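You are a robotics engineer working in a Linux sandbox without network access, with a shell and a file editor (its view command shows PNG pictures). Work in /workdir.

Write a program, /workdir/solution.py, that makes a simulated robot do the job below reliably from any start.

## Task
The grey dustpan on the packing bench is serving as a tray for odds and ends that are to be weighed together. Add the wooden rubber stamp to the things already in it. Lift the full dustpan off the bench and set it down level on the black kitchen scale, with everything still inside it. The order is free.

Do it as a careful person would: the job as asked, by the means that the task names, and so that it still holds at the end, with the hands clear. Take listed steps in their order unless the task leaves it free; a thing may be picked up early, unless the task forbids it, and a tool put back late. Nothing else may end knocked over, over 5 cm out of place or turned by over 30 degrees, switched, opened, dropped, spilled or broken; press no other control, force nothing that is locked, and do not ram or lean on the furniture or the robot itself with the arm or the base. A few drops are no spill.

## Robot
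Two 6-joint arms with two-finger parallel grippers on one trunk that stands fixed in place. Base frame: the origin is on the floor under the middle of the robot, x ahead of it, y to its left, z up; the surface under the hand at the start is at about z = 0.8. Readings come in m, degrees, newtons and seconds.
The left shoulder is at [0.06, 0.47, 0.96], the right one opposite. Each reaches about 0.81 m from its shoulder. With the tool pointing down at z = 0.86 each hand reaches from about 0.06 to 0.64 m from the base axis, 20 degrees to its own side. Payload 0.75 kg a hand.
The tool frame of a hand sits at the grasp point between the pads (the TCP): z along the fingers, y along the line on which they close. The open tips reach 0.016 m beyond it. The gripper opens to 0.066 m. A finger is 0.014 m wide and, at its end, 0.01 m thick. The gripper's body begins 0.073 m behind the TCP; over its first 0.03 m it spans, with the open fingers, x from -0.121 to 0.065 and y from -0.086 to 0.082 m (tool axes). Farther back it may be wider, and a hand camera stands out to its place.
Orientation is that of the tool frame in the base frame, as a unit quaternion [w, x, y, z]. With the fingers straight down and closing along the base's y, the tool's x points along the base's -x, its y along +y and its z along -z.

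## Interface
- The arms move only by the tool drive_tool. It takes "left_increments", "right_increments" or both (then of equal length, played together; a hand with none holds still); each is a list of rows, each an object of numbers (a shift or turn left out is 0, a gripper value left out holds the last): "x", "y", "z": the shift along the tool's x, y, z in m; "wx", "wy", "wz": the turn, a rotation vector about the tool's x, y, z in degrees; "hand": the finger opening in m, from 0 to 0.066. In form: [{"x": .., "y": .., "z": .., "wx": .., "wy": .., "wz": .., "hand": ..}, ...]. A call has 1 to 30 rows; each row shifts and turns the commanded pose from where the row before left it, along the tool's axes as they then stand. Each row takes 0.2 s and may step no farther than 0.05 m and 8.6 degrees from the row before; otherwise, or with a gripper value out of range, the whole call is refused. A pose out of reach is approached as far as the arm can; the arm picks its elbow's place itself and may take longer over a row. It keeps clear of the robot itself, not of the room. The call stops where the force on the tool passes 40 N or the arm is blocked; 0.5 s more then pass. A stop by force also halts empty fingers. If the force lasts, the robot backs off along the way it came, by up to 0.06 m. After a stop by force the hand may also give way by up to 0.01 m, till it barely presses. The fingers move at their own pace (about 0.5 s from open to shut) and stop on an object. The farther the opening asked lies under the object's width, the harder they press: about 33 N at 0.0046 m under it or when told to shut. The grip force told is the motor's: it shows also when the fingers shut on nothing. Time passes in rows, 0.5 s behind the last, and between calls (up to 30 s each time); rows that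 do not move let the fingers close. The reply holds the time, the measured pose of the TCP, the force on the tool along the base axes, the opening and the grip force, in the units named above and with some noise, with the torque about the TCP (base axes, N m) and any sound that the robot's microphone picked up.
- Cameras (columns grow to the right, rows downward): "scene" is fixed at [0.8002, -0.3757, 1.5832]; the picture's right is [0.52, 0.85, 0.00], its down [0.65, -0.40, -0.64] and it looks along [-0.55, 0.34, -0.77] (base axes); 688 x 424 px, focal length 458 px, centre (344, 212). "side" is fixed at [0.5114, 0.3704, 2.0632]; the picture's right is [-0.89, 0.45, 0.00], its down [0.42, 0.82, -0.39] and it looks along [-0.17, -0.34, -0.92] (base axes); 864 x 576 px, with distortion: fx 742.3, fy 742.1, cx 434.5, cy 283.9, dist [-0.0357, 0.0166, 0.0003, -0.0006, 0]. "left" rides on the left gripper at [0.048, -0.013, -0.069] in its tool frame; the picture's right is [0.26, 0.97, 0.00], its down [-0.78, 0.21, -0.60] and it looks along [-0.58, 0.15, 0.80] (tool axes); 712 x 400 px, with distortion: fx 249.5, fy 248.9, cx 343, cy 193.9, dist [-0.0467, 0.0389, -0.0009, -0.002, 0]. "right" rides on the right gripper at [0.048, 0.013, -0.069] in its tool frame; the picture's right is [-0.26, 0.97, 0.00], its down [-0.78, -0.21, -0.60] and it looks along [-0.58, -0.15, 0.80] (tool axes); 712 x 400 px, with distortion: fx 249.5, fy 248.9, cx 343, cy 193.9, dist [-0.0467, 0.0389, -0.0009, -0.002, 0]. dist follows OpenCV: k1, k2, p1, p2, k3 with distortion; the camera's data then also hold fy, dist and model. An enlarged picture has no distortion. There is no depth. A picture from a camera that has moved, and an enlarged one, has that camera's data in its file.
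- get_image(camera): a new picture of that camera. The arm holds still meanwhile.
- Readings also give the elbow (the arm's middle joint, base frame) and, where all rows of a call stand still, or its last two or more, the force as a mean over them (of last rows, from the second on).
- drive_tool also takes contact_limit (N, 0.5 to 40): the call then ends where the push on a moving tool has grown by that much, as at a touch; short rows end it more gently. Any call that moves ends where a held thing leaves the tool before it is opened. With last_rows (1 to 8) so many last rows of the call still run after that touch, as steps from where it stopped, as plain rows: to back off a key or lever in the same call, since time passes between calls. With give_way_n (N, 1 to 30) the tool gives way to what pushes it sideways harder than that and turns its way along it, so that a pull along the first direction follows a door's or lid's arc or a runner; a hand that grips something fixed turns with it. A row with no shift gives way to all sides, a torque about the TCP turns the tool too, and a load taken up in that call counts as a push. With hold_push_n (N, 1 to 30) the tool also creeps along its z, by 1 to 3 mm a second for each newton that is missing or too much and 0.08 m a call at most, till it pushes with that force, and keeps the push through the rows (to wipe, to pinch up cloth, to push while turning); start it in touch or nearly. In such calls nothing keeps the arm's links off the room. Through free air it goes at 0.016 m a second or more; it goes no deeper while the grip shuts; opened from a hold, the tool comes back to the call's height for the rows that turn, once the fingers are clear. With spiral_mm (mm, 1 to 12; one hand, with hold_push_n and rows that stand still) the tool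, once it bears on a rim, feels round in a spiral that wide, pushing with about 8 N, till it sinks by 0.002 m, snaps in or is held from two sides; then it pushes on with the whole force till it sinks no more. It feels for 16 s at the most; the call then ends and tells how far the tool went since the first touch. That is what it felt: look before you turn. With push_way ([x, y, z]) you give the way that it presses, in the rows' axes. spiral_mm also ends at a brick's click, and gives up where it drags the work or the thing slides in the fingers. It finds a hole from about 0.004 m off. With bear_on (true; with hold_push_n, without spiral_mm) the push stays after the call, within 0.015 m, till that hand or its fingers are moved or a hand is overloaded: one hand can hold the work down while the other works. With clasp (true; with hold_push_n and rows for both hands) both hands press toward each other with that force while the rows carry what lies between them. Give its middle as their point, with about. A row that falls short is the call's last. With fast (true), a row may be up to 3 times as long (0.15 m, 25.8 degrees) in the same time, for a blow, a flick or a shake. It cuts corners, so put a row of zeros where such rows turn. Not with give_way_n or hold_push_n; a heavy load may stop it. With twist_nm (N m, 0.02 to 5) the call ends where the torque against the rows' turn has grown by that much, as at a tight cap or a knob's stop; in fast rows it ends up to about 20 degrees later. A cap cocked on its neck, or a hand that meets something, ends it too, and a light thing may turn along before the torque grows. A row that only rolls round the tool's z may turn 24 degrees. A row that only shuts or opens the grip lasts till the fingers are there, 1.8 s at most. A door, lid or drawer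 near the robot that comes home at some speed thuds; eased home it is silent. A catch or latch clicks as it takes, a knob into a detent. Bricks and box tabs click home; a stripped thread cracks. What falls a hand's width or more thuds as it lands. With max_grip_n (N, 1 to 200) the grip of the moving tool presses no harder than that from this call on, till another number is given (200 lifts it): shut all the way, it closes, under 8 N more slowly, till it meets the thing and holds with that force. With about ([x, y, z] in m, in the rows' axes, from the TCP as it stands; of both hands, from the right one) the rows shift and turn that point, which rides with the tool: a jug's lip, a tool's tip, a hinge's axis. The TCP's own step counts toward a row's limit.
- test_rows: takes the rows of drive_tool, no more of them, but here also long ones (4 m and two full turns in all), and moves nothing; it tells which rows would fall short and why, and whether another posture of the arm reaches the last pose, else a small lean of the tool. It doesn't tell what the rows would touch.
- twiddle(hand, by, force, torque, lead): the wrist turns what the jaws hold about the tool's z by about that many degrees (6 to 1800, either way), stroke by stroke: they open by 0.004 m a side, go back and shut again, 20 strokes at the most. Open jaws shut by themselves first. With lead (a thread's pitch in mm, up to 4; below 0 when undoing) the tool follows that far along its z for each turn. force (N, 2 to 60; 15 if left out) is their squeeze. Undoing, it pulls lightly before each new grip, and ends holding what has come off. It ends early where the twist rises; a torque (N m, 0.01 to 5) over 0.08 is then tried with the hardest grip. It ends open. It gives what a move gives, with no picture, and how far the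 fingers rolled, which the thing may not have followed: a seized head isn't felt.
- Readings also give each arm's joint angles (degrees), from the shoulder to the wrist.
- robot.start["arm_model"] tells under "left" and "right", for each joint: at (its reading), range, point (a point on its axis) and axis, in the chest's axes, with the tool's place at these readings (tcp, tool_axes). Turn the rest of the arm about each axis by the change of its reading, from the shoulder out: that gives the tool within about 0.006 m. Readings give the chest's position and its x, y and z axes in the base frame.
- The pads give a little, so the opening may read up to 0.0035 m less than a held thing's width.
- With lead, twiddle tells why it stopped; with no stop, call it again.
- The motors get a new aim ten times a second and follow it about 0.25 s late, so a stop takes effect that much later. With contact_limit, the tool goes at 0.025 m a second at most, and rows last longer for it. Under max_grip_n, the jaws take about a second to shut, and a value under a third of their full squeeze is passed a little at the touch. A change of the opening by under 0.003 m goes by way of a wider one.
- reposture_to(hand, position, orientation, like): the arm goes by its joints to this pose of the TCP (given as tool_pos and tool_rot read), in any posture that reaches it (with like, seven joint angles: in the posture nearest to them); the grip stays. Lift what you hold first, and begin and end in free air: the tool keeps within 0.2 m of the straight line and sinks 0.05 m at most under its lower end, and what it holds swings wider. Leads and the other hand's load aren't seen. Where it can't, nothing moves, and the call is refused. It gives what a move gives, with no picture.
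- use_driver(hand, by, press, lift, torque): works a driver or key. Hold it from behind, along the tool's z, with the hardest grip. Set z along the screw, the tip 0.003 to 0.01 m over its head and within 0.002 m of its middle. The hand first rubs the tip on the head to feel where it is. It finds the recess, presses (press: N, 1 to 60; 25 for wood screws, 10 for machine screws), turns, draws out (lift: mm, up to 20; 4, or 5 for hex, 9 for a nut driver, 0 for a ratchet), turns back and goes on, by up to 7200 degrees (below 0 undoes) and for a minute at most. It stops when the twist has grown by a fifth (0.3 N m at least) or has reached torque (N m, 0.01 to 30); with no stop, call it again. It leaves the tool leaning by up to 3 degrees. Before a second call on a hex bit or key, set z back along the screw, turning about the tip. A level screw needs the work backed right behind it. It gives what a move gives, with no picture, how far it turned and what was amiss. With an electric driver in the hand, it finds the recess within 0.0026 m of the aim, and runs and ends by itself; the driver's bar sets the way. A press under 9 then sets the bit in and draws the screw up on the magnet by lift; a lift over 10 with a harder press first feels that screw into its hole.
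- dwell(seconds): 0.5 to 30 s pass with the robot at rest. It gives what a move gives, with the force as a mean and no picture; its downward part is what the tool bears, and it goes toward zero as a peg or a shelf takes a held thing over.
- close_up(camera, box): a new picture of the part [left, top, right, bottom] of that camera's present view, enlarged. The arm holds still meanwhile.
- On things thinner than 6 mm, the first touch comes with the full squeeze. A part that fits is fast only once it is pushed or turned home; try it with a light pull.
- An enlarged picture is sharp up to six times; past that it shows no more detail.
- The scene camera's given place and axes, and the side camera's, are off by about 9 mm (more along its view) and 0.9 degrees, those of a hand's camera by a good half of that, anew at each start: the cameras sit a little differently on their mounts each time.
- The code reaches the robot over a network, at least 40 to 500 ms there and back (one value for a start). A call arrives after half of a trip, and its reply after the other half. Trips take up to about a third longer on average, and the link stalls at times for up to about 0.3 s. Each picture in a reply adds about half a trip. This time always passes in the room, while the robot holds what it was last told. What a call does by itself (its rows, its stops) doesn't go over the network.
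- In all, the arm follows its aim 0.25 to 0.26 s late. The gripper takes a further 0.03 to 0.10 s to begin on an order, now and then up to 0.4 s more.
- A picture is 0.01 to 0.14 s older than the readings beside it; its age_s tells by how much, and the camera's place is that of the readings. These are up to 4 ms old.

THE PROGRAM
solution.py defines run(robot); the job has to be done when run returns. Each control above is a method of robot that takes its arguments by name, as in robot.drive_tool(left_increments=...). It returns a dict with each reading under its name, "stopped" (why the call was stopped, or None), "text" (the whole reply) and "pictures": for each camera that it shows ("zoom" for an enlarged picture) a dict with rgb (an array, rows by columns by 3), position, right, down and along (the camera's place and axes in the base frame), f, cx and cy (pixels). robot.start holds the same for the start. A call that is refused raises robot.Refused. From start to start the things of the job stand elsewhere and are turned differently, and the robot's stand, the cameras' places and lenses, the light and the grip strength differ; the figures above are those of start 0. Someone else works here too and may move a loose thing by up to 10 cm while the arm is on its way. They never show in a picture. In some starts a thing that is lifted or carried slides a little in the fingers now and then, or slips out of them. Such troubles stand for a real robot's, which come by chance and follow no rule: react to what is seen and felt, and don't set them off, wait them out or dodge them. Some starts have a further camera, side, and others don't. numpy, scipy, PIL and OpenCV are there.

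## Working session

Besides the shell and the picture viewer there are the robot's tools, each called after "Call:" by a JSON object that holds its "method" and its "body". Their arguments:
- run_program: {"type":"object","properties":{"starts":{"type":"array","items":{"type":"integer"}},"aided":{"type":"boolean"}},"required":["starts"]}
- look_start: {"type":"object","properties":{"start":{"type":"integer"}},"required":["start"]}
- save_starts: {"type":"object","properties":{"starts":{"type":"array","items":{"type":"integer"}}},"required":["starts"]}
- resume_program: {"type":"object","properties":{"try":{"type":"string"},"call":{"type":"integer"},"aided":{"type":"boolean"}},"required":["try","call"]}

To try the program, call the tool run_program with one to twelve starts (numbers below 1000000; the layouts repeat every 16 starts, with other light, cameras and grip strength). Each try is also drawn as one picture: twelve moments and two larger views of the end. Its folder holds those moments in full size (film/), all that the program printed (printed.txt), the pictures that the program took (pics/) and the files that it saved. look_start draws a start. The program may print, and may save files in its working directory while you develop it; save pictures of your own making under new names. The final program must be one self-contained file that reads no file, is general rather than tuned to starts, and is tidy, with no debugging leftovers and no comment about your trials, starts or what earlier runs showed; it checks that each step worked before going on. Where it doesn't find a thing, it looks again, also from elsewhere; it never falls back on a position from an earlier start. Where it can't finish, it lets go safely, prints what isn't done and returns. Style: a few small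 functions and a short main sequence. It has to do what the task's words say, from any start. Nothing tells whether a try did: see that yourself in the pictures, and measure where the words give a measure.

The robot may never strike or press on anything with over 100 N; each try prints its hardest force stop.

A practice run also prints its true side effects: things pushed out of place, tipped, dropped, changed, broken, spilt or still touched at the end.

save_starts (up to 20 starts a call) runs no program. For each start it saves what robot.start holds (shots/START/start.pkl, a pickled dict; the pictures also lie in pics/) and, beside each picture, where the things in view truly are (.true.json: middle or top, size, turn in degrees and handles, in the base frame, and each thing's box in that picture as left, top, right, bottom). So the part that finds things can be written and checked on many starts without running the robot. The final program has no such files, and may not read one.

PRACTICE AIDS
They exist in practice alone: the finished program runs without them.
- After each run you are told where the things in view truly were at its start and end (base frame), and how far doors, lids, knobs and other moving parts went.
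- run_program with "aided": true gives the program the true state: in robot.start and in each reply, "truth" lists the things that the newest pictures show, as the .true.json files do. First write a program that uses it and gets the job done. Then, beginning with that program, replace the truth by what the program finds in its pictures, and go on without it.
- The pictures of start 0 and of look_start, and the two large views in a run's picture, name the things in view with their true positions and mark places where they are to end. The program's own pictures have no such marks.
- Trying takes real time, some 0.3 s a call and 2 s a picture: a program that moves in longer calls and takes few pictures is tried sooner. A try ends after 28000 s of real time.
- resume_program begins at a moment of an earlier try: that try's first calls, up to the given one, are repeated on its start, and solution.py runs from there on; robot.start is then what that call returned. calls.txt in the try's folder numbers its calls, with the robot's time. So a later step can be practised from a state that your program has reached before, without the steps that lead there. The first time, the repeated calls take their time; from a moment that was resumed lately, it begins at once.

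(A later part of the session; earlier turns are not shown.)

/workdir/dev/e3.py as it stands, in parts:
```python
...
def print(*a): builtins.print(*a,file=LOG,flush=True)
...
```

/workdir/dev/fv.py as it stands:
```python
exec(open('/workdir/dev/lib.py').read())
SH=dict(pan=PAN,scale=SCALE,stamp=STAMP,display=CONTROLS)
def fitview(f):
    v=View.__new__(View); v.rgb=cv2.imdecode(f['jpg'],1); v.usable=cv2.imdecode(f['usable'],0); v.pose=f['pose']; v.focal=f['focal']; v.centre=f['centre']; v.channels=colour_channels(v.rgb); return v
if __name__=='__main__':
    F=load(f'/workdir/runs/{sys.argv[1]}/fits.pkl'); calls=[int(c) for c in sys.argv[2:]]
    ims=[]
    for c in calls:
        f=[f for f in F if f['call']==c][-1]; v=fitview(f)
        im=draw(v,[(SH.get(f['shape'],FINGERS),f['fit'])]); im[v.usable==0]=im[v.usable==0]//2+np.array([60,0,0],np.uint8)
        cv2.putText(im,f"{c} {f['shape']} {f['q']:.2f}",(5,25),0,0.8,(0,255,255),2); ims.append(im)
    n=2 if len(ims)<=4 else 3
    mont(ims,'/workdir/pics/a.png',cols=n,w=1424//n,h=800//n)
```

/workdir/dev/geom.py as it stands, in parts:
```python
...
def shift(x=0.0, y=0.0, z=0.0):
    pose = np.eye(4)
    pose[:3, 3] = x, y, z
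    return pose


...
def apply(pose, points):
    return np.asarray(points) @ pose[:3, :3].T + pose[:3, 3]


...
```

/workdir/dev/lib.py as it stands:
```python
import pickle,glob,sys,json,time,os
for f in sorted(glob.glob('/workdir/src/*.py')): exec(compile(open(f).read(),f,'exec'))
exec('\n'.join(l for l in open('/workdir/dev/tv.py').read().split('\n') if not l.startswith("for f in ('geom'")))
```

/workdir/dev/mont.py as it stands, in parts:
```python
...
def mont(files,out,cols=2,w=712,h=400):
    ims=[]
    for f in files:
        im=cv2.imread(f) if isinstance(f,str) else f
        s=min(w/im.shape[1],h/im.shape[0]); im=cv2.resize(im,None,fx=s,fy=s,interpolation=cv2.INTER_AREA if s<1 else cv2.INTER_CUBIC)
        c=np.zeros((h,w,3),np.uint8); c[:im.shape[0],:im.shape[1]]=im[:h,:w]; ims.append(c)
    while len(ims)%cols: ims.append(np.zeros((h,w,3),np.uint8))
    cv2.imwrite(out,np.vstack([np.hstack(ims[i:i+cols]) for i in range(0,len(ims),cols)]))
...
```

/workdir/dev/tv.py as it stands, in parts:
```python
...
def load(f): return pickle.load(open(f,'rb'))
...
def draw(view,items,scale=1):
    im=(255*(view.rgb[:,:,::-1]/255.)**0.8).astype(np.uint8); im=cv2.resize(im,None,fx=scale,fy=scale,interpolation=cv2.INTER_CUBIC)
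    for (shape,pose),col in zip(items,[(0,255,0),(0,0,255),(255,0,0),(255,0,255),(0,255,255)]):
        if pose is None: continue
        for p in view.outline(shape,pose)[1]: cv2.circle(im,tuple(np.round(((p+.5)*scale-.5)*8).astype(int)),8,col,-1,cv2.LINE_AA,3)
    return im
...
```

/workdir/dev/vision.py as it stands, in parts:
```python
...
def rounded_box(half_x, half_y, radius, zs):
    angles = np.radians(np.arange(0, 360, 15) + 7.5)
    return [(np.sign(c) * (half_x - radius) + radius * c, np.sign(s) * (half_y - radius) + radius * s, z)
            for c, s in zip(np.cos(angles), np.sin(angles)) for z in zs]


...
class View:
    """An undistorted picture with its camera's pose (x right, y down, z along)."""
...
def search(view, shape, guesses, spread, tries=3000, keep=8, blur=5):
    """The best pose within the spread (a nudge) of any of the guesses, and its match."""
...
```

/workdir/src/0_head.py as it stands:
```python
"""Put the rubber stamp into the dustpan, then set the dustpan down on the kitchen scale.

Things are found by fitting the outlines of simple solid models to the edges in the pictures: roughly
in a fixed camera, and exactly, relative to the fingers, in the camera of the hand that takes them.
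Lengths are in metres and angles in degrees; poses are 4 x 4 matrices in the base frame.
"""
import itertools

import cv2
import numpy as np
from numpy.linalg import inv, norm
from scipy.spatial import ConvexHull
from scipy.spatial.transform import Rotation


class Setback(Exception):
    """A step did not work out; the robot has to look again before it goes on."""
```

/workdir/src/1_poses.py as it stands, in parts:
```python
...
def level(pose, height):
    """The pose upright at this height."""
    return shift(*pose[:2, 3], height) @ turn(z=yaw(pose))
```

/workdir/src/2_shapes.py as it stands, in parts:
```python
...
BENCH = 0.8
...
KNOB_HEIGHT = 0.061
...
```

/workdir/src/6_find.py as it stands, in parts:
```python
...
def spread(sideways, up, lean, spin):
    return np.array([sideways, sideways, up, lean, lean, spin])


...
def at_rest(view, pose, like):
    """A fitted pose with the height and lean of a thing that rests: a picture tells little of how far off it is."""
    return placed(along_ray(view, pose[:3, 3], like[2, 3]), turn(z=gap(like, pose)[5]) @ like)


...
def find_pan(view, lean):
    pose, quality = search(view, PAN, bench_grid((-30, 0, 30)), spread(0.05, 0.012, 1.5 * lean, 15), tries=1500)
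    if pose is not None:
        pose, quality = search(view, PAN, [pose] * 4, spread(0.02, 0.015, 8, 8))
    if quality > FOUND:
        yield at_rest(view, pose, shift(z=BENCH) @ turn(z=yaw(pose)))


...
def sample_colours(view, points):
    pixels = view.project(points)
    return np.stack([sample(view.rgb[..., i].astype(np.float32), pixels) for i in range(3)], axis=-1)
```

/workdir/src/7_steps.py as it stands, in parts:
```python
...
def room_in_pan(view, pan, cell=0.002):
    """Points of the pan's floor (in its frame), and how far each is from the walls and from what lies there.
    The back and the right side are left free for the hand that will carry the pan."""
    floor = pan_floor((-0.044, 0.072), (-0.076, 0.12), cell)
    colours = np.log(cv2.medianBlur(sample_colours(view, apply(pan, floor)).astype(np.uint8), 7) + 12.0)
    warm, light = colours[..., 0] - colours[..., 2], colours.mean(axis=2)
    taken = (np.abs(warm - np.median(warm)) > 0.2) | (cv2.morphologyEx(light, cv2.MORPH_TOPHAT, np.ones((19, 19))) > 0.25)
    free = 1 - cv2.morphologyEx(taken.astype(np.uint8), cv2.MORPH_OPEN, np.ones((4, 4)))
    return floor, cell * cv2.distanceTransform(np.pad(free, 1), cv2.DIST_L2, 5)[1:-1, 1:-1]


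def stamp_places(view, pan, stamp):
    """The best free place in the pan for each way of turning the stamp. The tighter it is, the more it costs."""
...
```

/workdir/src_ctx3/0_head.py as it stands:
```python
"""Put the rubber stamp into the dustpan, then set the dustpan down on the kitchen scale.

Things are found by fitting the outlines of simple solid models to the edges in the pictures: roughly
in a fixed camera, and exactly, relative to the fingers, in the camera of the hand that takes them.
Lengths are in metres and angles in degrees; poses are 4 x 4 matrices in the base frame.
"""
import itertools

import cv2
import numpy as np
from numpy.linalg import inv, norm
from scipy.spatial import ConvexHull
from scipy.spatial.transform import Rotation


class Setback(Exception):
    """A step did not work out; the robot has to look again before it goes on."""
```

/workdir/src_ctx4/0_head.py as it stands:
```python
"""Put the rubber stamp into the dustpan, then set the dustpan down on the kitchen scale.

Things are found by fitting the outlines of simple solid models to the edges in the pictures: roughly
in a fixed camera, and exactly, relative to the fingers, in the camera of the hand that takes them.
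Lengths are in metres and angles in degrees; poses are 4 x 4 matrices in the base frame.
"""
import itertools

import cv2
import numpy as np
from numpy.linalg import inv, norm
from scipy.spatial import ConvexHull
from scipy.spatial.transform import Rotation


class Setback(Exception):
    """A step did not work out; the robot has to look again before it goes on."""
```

View /workdir/pics/a.png

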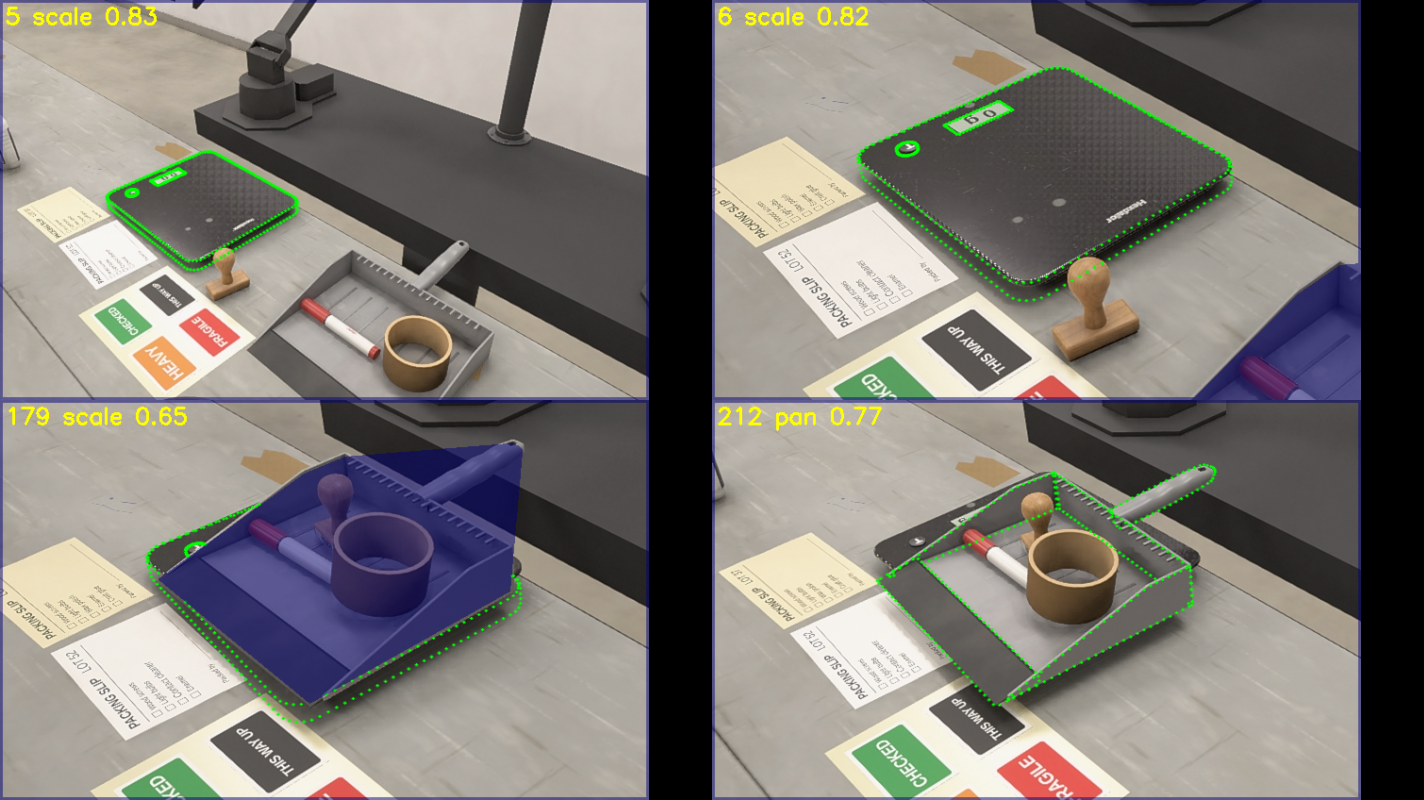

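```bash
cd /workdir && cat > dev/t32.py <<'E'
exec(open('/workdir/dev/fv.py').read().split("if __name__")[0])
ims=[]
for a in sys.argv[1:]:
    r,c=a.split(':'); f=[f for f in load(f'/workdir/runs/{r}/fits.pkl') if f['call']==int(c) and f['shape']=='pan'][-1]; v=fitview(f)
    pan=at_rest(v,f['fit'],level(f['fit'],BENCH)); floor,room=room_in_pan(v,pan)
    ims+=[draw(v,[(PAN,f['fit'])]),sample_colours(v,apply(pan,floor)).astype(np.uint8)[...,::-1].copy(),cv2.cvtColor(np.clip(room*6000+60*(room>0),0,255).astype(np.uint8),cv2.COLOR_GRAY2BGR)]
mont(ims,'/workdir/pics/a.png',cols=3,w=440,h=340)
E
python3 dev/t32.py 026_start1011:9 026_start1011:4
```

```text
(no output)
```

View /workdir/pics/a.png

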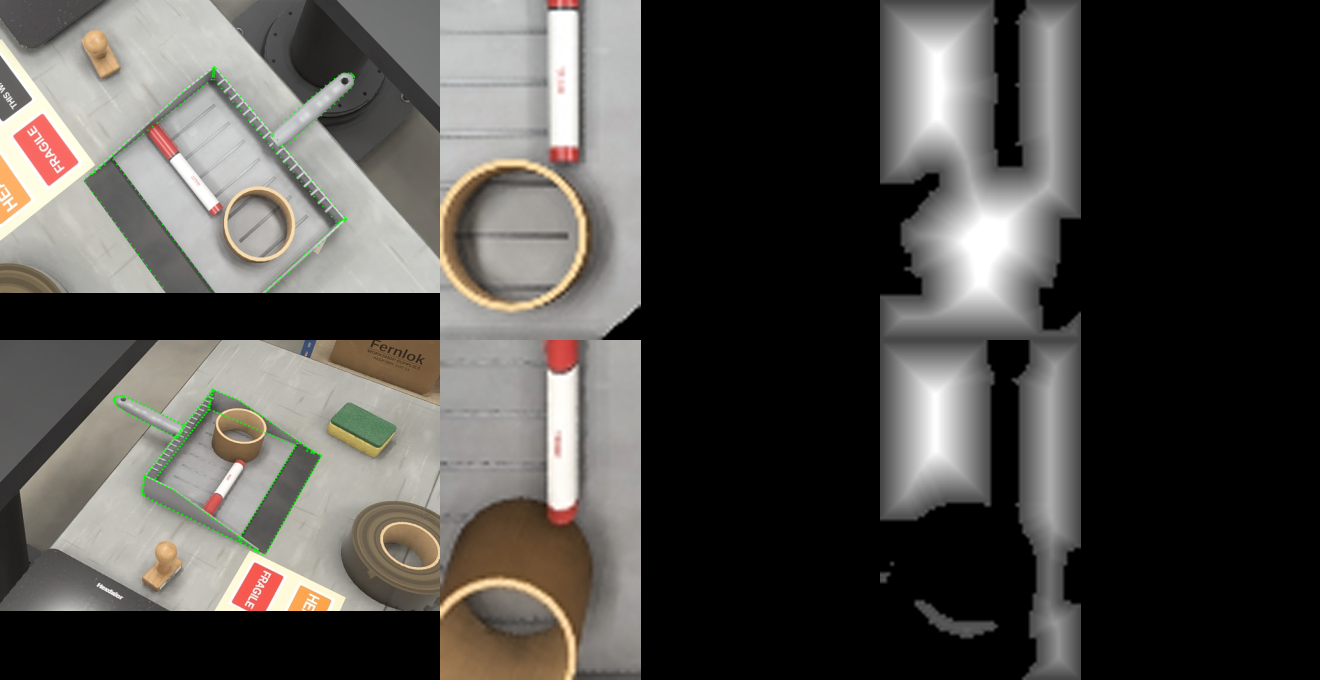

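```bash
cd /workdir && cp -r src src_v1 && python3 - <<'E'
def sub(f,a,b):
    s=open(f).read(); assert s.count(a)==1,(f,a,s.count(a)); open(f,'w').write(s.replace(a,b))
f='src/7_steps.py'
sub(f,'''    colours = np.log(cv2.medianBlur(sample_colours(view, apply(pan, floor)).astype(np.uint8), 7) + 12.0)
    warm, light = colours[..., 0] - colours[..., 2], colours.mean(axis=2)
    taken = (np.abs(warm - np.median(warm)) > 0.2) | (cv2.morphologyEx(light, cv2.MORPH_TOPHAT, np.ones((19, 19))) > 0.25)
    free = 1 - cv2.morphologyEx(taken.astype(np.uint8), cv2.MORPH_OPEN, np.ones((4, 4)))
    return floor, cell * cv2.distanceTransform(np.pad(free, 1), cv2.DIST_L2, 5)[1:-1, 1:-1]
''','''    colours = np.log(sample_colours(view, apply(pan, floor)) + 12)
    warm, light = cv2.blur(colours[..., 0] - colours[..., 2], (2, 2)), cv2.medianBlur(colours.mean(axis=2), 5)
    coloured = np.abs(warm - np.median(warm)) > 0.2
    bright = cv2.morphologyEx(light, cv2.MORPH_TOPHAT, np.ones((19, 19))) > 0.25
    free = ~(ndimage.binary_fill_holes(coloured) | ndimage.binary_opening(bright, np.ones((4, 4))))
    return floor, cell * ndimage.distance_transform_edt(np.pad(free, 1))[1:-1, 1:-1]
''')
sub('src/0_head.py','from scipy.spatial import ConvexHull','from scipy import ndimage\nfrom scipy.spatial import ConvexHull')
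E
cat > dev/t33.py <<'E'
# stamp places vs the true load, on first-survey pan views of all runs and on start pictures
exec(open('/workdir/dev/fv.py').read().split("if __name__")[0])
from multiprocessing import Pool
if len(sys.argv)>1: exec(open(sys.argv[1]).read())
def clearance(pan,place):
    p=apply(inv(pan)@place,rounded_box(0.0315,0.0152,0.0035,[0]))[:,:2]; p=np.r_[p,(p+np.roll(p,1,0))/2]
    return min((norm(p-[0,0.06],axis=1)-0.042).min(),(norm(p-np.c_[np.full(len(p),0.025),np.clip(p[:,1],-0.12,0.012)],axis=1)-0.009).min())
def judge(v,fit,tag):
    pan=at_rest(v,fit,level(fit,BENCH)); P=sorted(stamp_places(v,pan,shift(z=BENCH+KNOB_HEIGHT)),key=lambda e:e[0])
    near=[clearance(pan,p) for c,p in P if c<P[0][0]+15]
    return tag,round(P[0][0]),round(1e3*near[0]),round(1e3*min(near)),((inv(pan)@P[0][1])[:2,3]*1e3).round().tolist()
def job(d):
    out=[]
    if 'shots' in d:
        S=load(d+'/start.pkl')
        for cam in ('side',):
            if cam in S['pictures']:
                v=View(S['pictures'][cam])
                for p in find_pan(v,1):
                    p,q=search(v,PAN,[p]*2,spread(0.02,0.015,2,5))
                    if q>0.66: out.append(judge(v,p,d[-8:]+cam))
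        return out
    if not os.path.exists(d+'/fits.pkl'): return out
    seen=set()
    for f in load(d+'/fits.pkl'):
        if f['call']<12 and f['shape']=='pan' and abs(f['spread'][0]-0.035)<1e-9 and f['tag'] not in seen and f['q']>0.5:
            seen.add(f['tag']); out.append(judge(fitview(f),f['fit'],d[-12:]+f['tag']))
    return out
if __name__=='__main__':
    R=sum(Pool(2).map(job,sorted(glob.glob('/workdir/runs/01[3-9]*')+glob.glob('/workdir/runs/02[0126]*')+glob.glob('/workdir/shots/*'))),[])
    for cam in ('scene','side'):
        A=np.array([r[1:4] for r in R if r[0].endswith(cam)]); print(cam,len(A),'cost, clearance, worst near\n',np.percentile(A,[0,5,50,95,100],axis=0).T)
    for r in R:
        if r[3]<5 or r[4][0]>0: print(*r)
E
python3 dev/t33.py src_v1/7_steps.py; echo NEW; python3 dev/t33.py;  python3 dev/t32.py 026_start1011:9 026_start1011:4
```

```text
scene 56 cost, clearance, worst near
 [[18.   22.   26.   41.25 43.  ]
 [ 8.    8.   13.   16.   17.  ]
 [-9.   -6.5   2.    4.25  6.  ]]
side 51 cost, clearance, worst near
 [[  8.    9.5  19.   29.   60. ]
 [-35.  -33.   12.   13.   13. ]
 [-42.  -37.5  -5.   -2.   -1. ]]
/013_start18scene 22 13 -2 [-12.0, -26.0]
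/013_start32scene 18 9 -9 [-8.0, -30.0]
/013_start39scene 41 8 -4 [-14.0, -38.0]
/013_start44scene 26 14 4 [-14.0, -30.0]
/013_start46scene 28 14 -2 [-14.0, -30.0]
s/013_start5scene 30 11 4 [-16.0, -24.0]
014_start101scene 22 13 -2 [-14.0, -26.0]
014_start102scene 38 15 -4 [-14.0, -36.0]
014_start105scene 26 13 2 [-14.0, -26.0]
014_start106scene 29 15 -2 [-14.0, -32.0]
014_start107scene 27 14 3 [-14.0, -30.0]
014_start108scene 25 13 2 [-14.0, -26.0]
/014_start15scene 28 15 2 [-14.0, -28.0]
015_start103scene 32 15 -2 [-14.0, -34.0]
015_start109scene 26 11 0 [-14.0, -24.0]
015_start110scene 27 10 1 [-14.0, -24.0]
015_start111scene 26 12 3 [-14.0, -26.0]
015_start112scene 43 8 -4 [-14.0, -38.0]
015_start113scene 24 15 -2 [-14.0, -28.0]
015_start116scene 24 13 2 [-14.0, -26.0]
015_start117scene 24 13 2 [-14.0, -26.0]
015_start118scene 23 13 -2 [-14.0, -26.0]
/015_start25scene 36 16 1 [-16.0, -34.0]
016_start112scene 43 8 -4 [-14.0, -38.0]
016_start114scene 24 13 2 [-14.0, -26.0]
016_start119scene 24 13 2 [-14.0, -26.0]
016_start120scene 26 13 2 [-14.0, -26.0]
016_start122scene 28 11 2 [-16.0, -24.0]
/016_start25scene 36 16 1 [-16.0, -34.0]
018_start133scene 25 15 -2 [-14.0, -28.0]
018_start134scene 22 13 3 [-12.0, -30.0]
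018_start137scene 41 8 -6 [-14.0, -36.0]
019_start138scene 30 11 4 [-16.0, -24.0]
019_start140scene 25 15 4 [-14.0, -30.0]
019_start145scene 32 17 2 [-16.0, -32.0]
020_start138scene 30 11 4 [-16.0, -24.0]
021_start201scene 25 11 2 [-14.0, -24.0]
021_start202scene 22 13 -8 [-12.0, -30.0]
021_start203scene 29 14 -2 [-14.0, -34.0]
021_start204scene 24 13 2 [-14.0, -26.0]
021_start206scene 27 13 2 [-16.0, -26.0]
021_start207scene 30 15 4 [-16.0, -28.0]
022_start205scene 30 15 4 [-16.0, -28.0]
022_start208scene 22 9 -9 [-14.0, -22.0]
022_start209scene 41 8 -4 [-14.0, -36.0]
022_start211scene 42 17 -1 [-16.0, -36.0]
022_start212scene 26 13 2 [-14.0, -26.0]
022_start213scene 24 13 4 [-14.0, -26.0]
022_start214scene 28 15 -1 [-14.0, -32.0]
022_start215scene 29 13 4 [-16.0, -26.0]
022_start216scene 22 13 0 [-14.0, -26.0]
26_start1000scene 23 13 -2 [-14.0, -26.0]
26_start1011scene 22 13 0 [-14.0, -26.0]
26_start1011side 16 -32 -36 [16.0, 70.0]
/shots/0side 10 -34 -36 [22.0, 74.0]
/shots/1side 8 -31 -36 [18.0, 76.0]
shots/11side 24 13 -35 [-12.0, -30.0]
shots/12side 21 13 -4 [-12.0, -26.0]
shots/13side 20 11 -2 [-12.0, -24.0]
shots/15side 18 10 -5 [-12.0, -24.0]
shots/16side 20 13 -4 [-12.0, -28.0]
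shots/17side 21 13 -4 [-12.0, -26.0]
shots/18side 8 -33 -38 [20.0, 74.0]
shots/19side 19 12 -3 [-12.0, -26.0]
/shots/2side 21 13 -6 [-12.0, -30.0]
shots/20side 19 12 -3 [-12.0, -26.0]
shots/21side 14 -24 -31 [12.0, 64.0]
shots/22side 20 12 -1 [-12.0, -26.0]
shots/23side 34 6 -6 [-12.0, -28.0]
shots/25side 19 13 -6 [-12.0, -26.0]
shots/28side 18 10 -5 [-10.0, -28.0]
shots/29side 19 13 -4 [-12.0, -26.0]
/shots/3side 18 10 -6 [-12.0, -24.0]
shots/30side 18 12 -6 [-12.0, -26.0]
shots/32side 21 13 -4 [-12.0, -26.0]
shots/34side 20 -35 -35 [24.0, 70.0]
shots/35side 19 13 -5 [-12.0, -28.0]
shots/36side 18 12 -5 [-12.0, -26.0]
shots/37side 18 13 -6 [-12.0, -26.0]
shots/38side 20 13 -4 [-12.0, -26.0]
shots/39side 38 -6 -9 [24.0, -6.0]
/shots/4side 18 12 -6 [-12.0, -26.0]
shots/40side 21 11 -2 [-14.0, -24.0]
shots/41side 20 13 -4 [-12.0, -26.0]
shots/42side 9 -29 -37 [16.0, 78.0]
shots/43side 13 -32 -40 [6.0, 36.0]
shots/44side 22 13 -2 [-14.0, -26.0]
shots/45side 18 12 -5 [-12.0, -26.0]
shots/46side 20 13 -2 [-12.0, -26.0]
shots/47side 19 12 -5 [-12.0, -26.0]
shots/48side 20 13 -4 [-12.0, -26.0]
/shots/5side 18 11 -9 [-10.0, -28.0]
shots/50side 18 13 -6 [-12.0, -26.0]
shots/51side 18 5 -37 [-12.0, -18.0]
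shots/52side 20 13 -6 [-12.0, -26.0]
shots/53side 20 13 -5 [-12.0, -28.0]
shots/55side 60 -6 -9 [-12.0, -48.0]
shots/57side 12 -33 -34 [18.0, 72.0]
shots/58side 18 12 -5 [-12.0, -26.0]
shots/59side 20 13 -4 [-12.0, -26.0]
/shots/6side 19 -31 -42 [22.0, 84.0]
/shots/7side 21 13 -2 [-12.0, -26.0]
/shots/8side 22 13 -4 [-12.0, -26.0]
/shots/9side 18 12 -3 [-12.0, -26.0]
NEW
scene 56 cost, clearance, worst near
 [[19.   24.   30.   50.25 53.  ]
 [ 9.    9.   13.5  17.   17.  ]
 [-9.   -5.    4.    8.   10.  ]]
side 51 cost, clearance, worst near
 [[ 16.   20.   23.   31.   69. ]
 [-33.   -7.5  13.   15.   15. ]
 [-42.  -21.    0.    6.    8. ]]
/013_start18scene 24 13 2 [-14.0, -26.0]
/013_start32scene 19 9 -9 [-8.0, -30.0]
/013_start39scene 50 10 -4 [-16.0, -40.0]
/013_start46scene 35 16 -2 [-16.0, -32.0]
s/013_start5scene 35 13 4 [-16.0, -26.0]
014_start101scene 24 13 2 [-14.0, -26.0]
014_start102scene 46 10 -4 [-16.0, -38.0]
014_start105scene 29 15 4 [-16.0, -28.0]
014_start107scene 34 14 -1 [-14.0, -34.0]
014_start108scene 28 13 2 [-16.0, -26.0]
015_start103scene 42 15 -2 [-14.0, -36.0]
015_start112scene 53 10 -4 [-16.0, -40.0]
015_start113scene 28 15 2 [-14.0, -32.0]
015_start116scene 27 13 4 [-16.0, -26.0]
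015_start117scene 27 15 4 [-14.0, -28.0]
015_start118scene 27 15 4 [-14.0, -28.0]
/015_start25scene 46 16 -1 [-16.0, -36.0]
016_start112scene 53 10 -4 [-16.0, -40.0]
016_start114scene 27 13 4 [-16.0, -26.0]
016_start119scene 26 13 2 [-14.0, -26.0]
016_start120scene 29 9 2 [-16.0, -22.0]
/016_start25scene 46 16 1 [-16.0, -36.0]
018_start137scene 48 10 -4 [-16.0, -38.0]
021_start201scene 28 13 2 [-16.0, -26.0]
021_start202scene 28 15 -8 [-14.0, -32.0]
021_start203scene 38 14 -4 [-14.0, -36.0]
021_start204scene 27 14 4 [-14.0, -28.0]
021_start206scene 31 15 4 [-16.0, -28.0]
021_start207scene 33 9 4 [-16.0, -22.0]
022_start205scene 34 15 4 [-18.0, -28.0]
022_start208scene 27 9 -8 [-16.0, -22.0]
022_start209scene 49 10 -4 [-16.0, -38.0]
022_start211scene 51 17 -3 [-16.0, -38.0]
022_start212scene 29 15 4 [-16.0, -28.0]
022_start214scene 36 17 1 [-16.0, -34.0]
022_start215scene 33 11 4 [-16.0, -24.0]
022_start216scene 24 13 4 [-14.0, -26.0]
26_start1000scene 26 15 4 [-14.0, -28.0]
26_start1011scene 24 15 4 [-14.0, -28.0]
26_start1011side 24 15 2 [-14.0, -28.0]
/shots/1side 22 13 0 [-12.0, -30.0]
shots/11side 27 13 -33 [-12.0, -32.0]
shots/12side 24 13 2 [-14.0, -26.0]
shots/13side 24 13 2 [-14.0, -26.0]
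shots/15side 20 12 -1 [-12.0, -26.0]
shots/16side 24 13 2 [-14.0, -26.0]
shots/17side 24 13 2 [-14.0, -26.0]
shots/18side 23 13 2 [-12.0, -30.0]
shots/19side 24 12 3 [-14.0, -26.0]
/shots/2side 25 15 -4 [-14.0, -30.0]
shots/20side 22 13 2 [-12.0, -28.0]
shots/21side 22 13 0 [-14.0, -26.0]
shots/22side 22 13 3 [-12.0, -28.0]
shots/23side 35 12 -4 [-12.0, -28.0]
shots/25side 23 13 -2 [-14.0, -26.0]
shots/28side 20 12 -3 [-12.0, -28.0]
shots/29side 22 13 0 [-12.0, -28.0]
/shots/3side 20 12 -4 [-12.0, -26.0]
shots/30side 22 13 -2 [-12.0, -28.0]
shots/32side 24 13 2 [-14.0, -26.0]
shots/35side 23 14 -1 [-14.0, -28.0]
shots/36side 22 13 3 [-12.0, -28.0]
shots/37side 21 13 -4 [-12.0, -28.0]
shots/38side 22 13 -2 [-14.0, -26.0]
shots/39side 43 -9 -9 [46.0, -8.0]
/shots/4side 20 13 -4 [-12.0, -28.0]
shots/40side 24 13 2 [-14.0, -26.0]
shots/41side 22 13 2 [-14.0, -26.0]
shots/43side 16 -25 -40 [0.0, 30.0]
shots/44side 27 15 2 [-14.0, -28.0]
shots/45side 20 12 -3 [-12.0, -26.0]
shots/46side 22 11 -2 [-14.0, -24.0]
shots/47side 22 13 1 [-12.0, -28.0]
shots/48side 24 13 2 [-14.0, -26.0]
/shots/5side 20 13 -4 [-12.0, -28.0]
shots/50side 21 13 -2 [-12.0, -26.0]
shots/52side 22 13 0 [-12.0, -28.0]
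shots/53side 21 13 -5 [-12.0, -28.0]
shots/55side 69 -6 -9 [-12.0, -48.0]
shots/57side 24 15 2 [-14.0, -30.0]
shots/58side 20 13 -3 [-12.0, -28.0]
shots/59side 24 13 2 [-14.0, -26.0]
/shots/6side 20 -33 -42 [22.0, 82.0]
/shots/7side 24 13 2 [-14.0, -26.0]
/shots/8side 24 13 2 [-14.0, -26.0]
/shots/9side 21 12 1 [-12.0, -26.0]
```

View /workdir/pics/a.png

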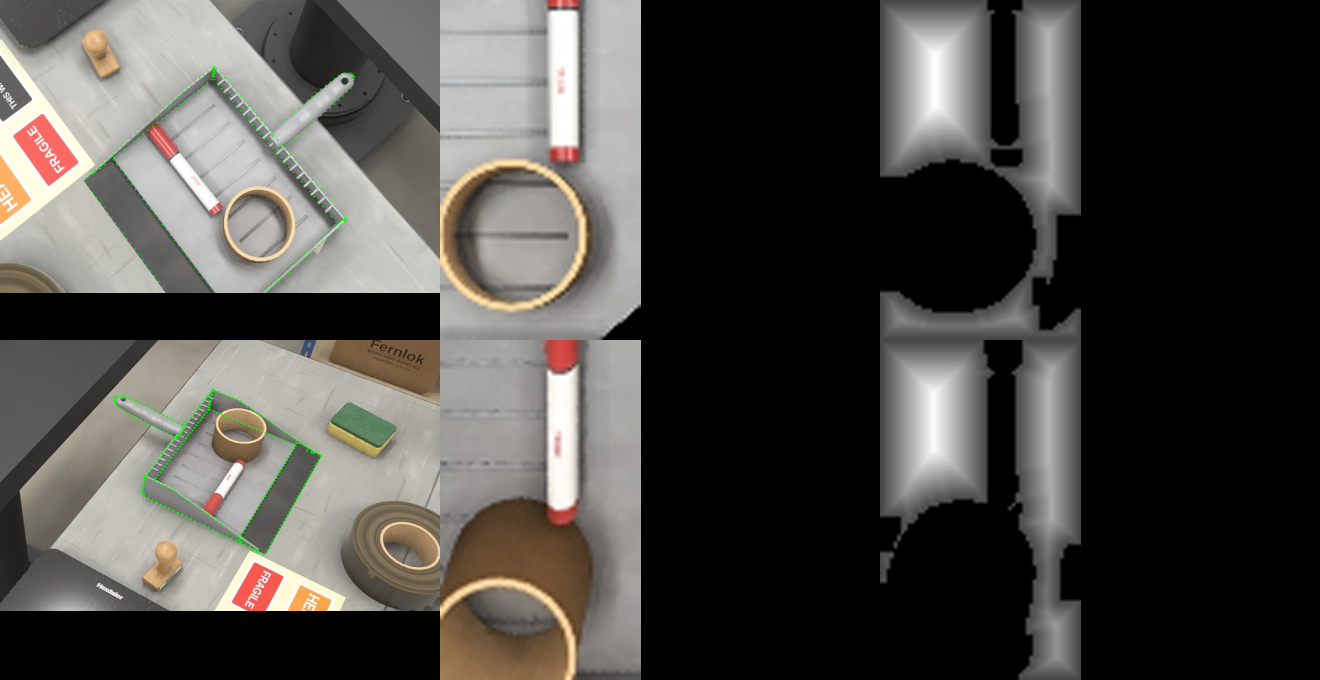

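```bash
cd /workdir; ls; ls src; cat build.sh; wc -l src/* solution.py
```

```text
__pycache__
build.sh
dev
pics
runs
shots
solution.py
solution_clean_v1.py
src
src_ctx3
src_ctx4
src_ctx5
src_v1
start0
summ.py
0_head.py
1_poses.py
2_shapes.py
3_vision.py
4_chain.py
5_arm.py
6_find.py
7_steps.py
#!/bin/sh
cd /workdir && cat src/*.py > solution.py && if [ "$1" = dev ]; then cat dev/harness.py >> solution.py; fi; python3 -m py_compile solution.py && wc -l solution.py
   20 src/0_head.py
   50 src/1_poses.py
  125 src/2_shapes.py
  149 src/3_vision.py
   39 src/4_chain.py
  122 src/5_arm.py
  236 src/6_find.py
  213 src/7_steps.py
  952 solution.py
 1906 total
```

```bash
cd /workdir; for f in $(ls src/*.py | head -3); do echo "#### $f"; cat $f; done
```

```text
#### src/0_head.py
"""Put the rubber stamp into the dustpan, then set the dustpan down on the kitchen scale.

Things are found by fitting the outlines of simple solid models to the edges in the pictures: roughly
in a fixed camera, and exactly, relative to the fingers, in the camera of the hand that takes them.
Lengths are in metres and angles in degrees; poses are 4 x 4 matrices in the base frame.
"""
import itertools

import cv2
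import numpy as np
from numpy.linalg import inv, norm
from scipy import ndimage
from scipy.spatial import ConvexHull
from scipy.spatial.transform import Rotation


class Setback(Exception):
    """A step did not work out; the robot has to look again before it goes on."""


#### src/1_poses.py
# ---------------------------------------------------------------- poses

def shift(x=0.0, y=0.0, z=0.0):
    pose = np.eye(4)
    pose[:3, 3] = x, y, z
    return pose


def turn(x=0.0, y=0.0, z=0.0):
    """A turn by a rotation vector in degrees."""
    pose = np.eye(4)
    pose[:3, :3] = Rotation.from_rotvec([x, y, z], degrees=True).as_matrix()
    return pose


def placed(position, axes):
    """The pose with this position and the axes of another pose."""
    pose = axes.copy()
    pose[:3, 3] = position
    return pose


def apply(pose, points):
    return np.asarray(points) @ pose[:3, :3].T + pose[:3, 3]


def nudge(pose, step):
    """Shift (m) and turn (degrees) a pose about its own origin, along the base axes."""
    return placed(pose[:3, 3] + step[:3], turn(*step[3:]) @ pose)


def gap(start, end):
    """The nudge that takes one pose to another."""
    spin = Rotation.from_matrix(end[:3, :3] @ start[:3, :3].T).as_rotvec(degrees=True)
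    return np.r_[end[:3, 3] - start[:3, 3], spin]


def yaw(pose):
    return np.degrees(np.arctan2(pose[1, 0], pose[0, 0]))


def tilt(pose):
    return np.degrees(np.arccos(np.clip(pose[2, 2], -1, 1)))


def level(pose, height):
    """The pose upright at this height."""
    return shift(*pose[:2, 3], height) @ turn(z=yaw(pose))


#### src/2_shapes.py
# ---------------------------------------------------------------- shapes made of convex parts

class Part:
    """A convex solid with sample points along its edges. It looks brighter (contrast 1) or darker (-1)
    than what is around it, or either (0); with contrast None it only hides other parts."""

    def __init__(self, corners, contrast=0, spacing=0.008):
        hull = ConvexHull(corners)
        self.corners, self.planes, self.contrast = hull.points, hull.equations, contrast
        samples = []
        for face, (ends, neighbours) in enumerate(zip(hull.simplices, hull.neighbors)):
            for k, other in enumerate(neighbours):
                if other > face and self.planes[face, :3] @ self.planes[other, :3] < 0.9999:
                    a, b = hull.points[np.delete(ends, k)]
                    n = int(np.ceil(norm(b - a) / spacing))
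                    samples += [[*(a + (b - a) * (i + 0.5) / n), *((b - a) / n), face, other] for i in range(n)]
        samples = np.array(samples)
        self.points, self.steps, self.faces = samples[:, :3], samples[:, 3:6], samples[:, 6:].astype(int)

    def rim(self, eye):
        """Points of the outline seen from the eye, and the outward normals of their planes of sight."""
        facing = self.planes @ [*eye, 1] > 0
        on = facing[self.faces[:, 0]] != facing[self.faces[:, 1]]
        normals = np.cross(self.steps[on], self.points[on] - eye)
        outward = self.planes[self.faces[on], :3].sum(axis=1)
        return self.points[on], normals * np.sign((normals * outward).sum(axis=1, keepdims=True))

    def hides(self, eye, points, depth):
        """Which of the rays from the eye to the points, cut to this share of their length, hit the part."""
        slope = (points - eye) @ self.planes[:, :3].T
        with np.errstate(divide='ignore', invalid='ignore'):
            meet = -(self.planes @ [*eye, 1]) / slope
        enter = np.where(slope < 0, meet, 0).max(axis=1)
        leave = np.where(slope > 0, meet, np.inf).min(axis=1)
        return enter < np.minimum(leave, depth)


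def box(xs, ys, zs):
    return [(x, y, z) for x in xs for y in ys for z in zs]


def rounded_box(half_x, half_y, radius, zs):
    angles = np.radians(np.arange(0, 360, 15) + 7.5)
    return [(np.sign(c) * (half_x - radius) + radius * c, np.sign(s) * (half_y - radius) + radius * s, z)
            for c, s in zip(np.cos(angles), np.sin(angles)) for z in zs]


def lathe(profile, sides=24):
    """A body turned about the z axis from (radius, z) pairs."""
    angles = np.linspace(0, 2 * np.pi, sides, endpoint=False)
    return np.array([(r * np.cos(a), r * np.sin(a), z) for r, z in profile for a in angles])


class Shape:
    """Parts in a frame of their own, and the channel of a picture in which their outline shows.
    Where that channel is a colour, only the outer outline of the whole shows."""

    def __init__(self, parts, channel='light'):
        self.parts, self.channel = parts, channel
        self.corners = np.concatenate([part.corners for part in parts])

    def outline(self, eye):
        """Visible outline points, the normals of their planes of sight, and their contrasts."""
        depth = 0.99 if self.channel == 'light' else np.inf
        rims = [(i, *part.rim(eye)) for i, part in enumerate(self.parts) if part.contrast is not None]
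        owner = np.concatenate([[i] * len(points) for i, points, _ in rims]).astype(int)
        points, normals = (np.concatenate([rim[k] for rim in rims]) for k in (1, 2))
        seen = ~np.any([part.hides(eye, points, depth) & (owner != i) for i, part in enumerate(self.parts)], axis=0)
        return points[seen], normals[seen], np.array([self.parts[i].contrast for i in owner[seen]])


def fingers_shape():
    """The ends of the two wide open fingers, in the tool's frame."""
    parts = []
    for side in (-1, 1):
        y = side * WIDE_OPEN / 2
        tip = box((-0.0017, 0.0077), (y, y + side * 0.002), [0.016])
        root = box((-0.0184, 0.0244), [y + side * 0.0048], [-0.03]) + box((-0.0114, 0.0174), [y + side * 0.0219], [-0.03])
        parts += [Part(tip + root, -1, 0.002), Part(box((-0.03, 0.03), (y, y + side * 0.03), (-0.024, -0.04)), None)]
    return Shape(parts)


def pan_shape():
    """The dustpan. Its origin is under the middle of its floor, with x toward the lip."""
    back, ridge, half, height = -0.0815, 0.0897, 0.1225, 0.045
    lip = box([ridge], (-0.121, 0.121), (0, 0.0105)) + box([0.1335], (-half, half), (0, 0.001))
    walls = [box((back, -0.032), ys, (0, height)) + box([0.1205], ys, (0, 0.0015)) for ys in ((-half, -0.121), (0.121, half))]
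    walls.append(box((back, -0.08), (-half, half), (0, height)))
    handle = lathe([(0.0115, 0), (0.0125, 0.044), (0.0125, 0.09), (0.0105, 0.12), (0.004, 0.129)], 12)
    handle = apply(shift(back, 0, 0.042) @ turn(y=-86), handle)
    floor = box((back, ridge), (-half, half), (0, 0.003))
    return Shape([Part(lip, -1), Part(handle), Part(floor, None)] + [Part(wall) for wall in walls])


def scale_shapes():
    """The scale, and its display and tare button alone. The origin is under the middle; they lie toward -y.
    Parts that are listed more than once count for more."""
    display = Part(box((-0.031, 0.031), (-0.119, -0.095), (SCALE_TOP, SCALE_TOP + 0.0005)), 1, 0.004)
    button = Part(lathe([(0.0095, 0), (0.0095, 0.003)], 16) + [0.078, -0.106, SCALE_TOP], 0, 0.003)
    body = Part(rounded_box(0.12, 0.14, 0.023, (0.006, SCALE_TOP)), -1)
    top = Part(rounded_box(0.119, 0.139, 0.023, (SCALE_TOP - 0.0005, SCALE_TOP)))
    controls = [display] * 2 + [button] * 3
    return Shape([body, top] + controls), Shape(controls)


def stamp_shape():
    """The stamp. Its origin is the middle of its knob. The block's long sides may bear a label."""
    knob = [(KNOB * np.sin(a), KNOB * np.cos(a)) for a in np.radians(np.arange(8, 125, 14))] + [(0.0065, -0.027)]
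    neck = [(0.0065, -0.025), (0.009, -0.0445)]
    top = rounded_box(0.0315, 0.0152, 0.0035, (-0.0445, -0.047))
    ends = [apply(shift(x), rounded_box(0.004, 0.0152, 0.0035, (-0.045, -0.0575))) for x in (-0.0275, 0.0275)]
    middle = box((-0.027, 0.027), (-0.0148, 0.0148), (-0.046, -0.061))
    wooden = [lathe(knob, 20), lathe(neck, 12), top, *ends]
    return Shape([Part(corners, 1, 0.003) for corners in wooden] + [Part(middle, None)], 'wood')


BENCH = 0.8
SCALE_TOP = 0.024
PAN_FLOOR = 0.004
KNOB = 0.0165
KNOB_HEIGHT = 0.061
WIDE_OPEN = 0.066
FINGERS, PAN, STAMP, (SCALE, CONTROLS) = fingers_shape(), pan_shape(), stamp_shape(), scale_shapes()
```

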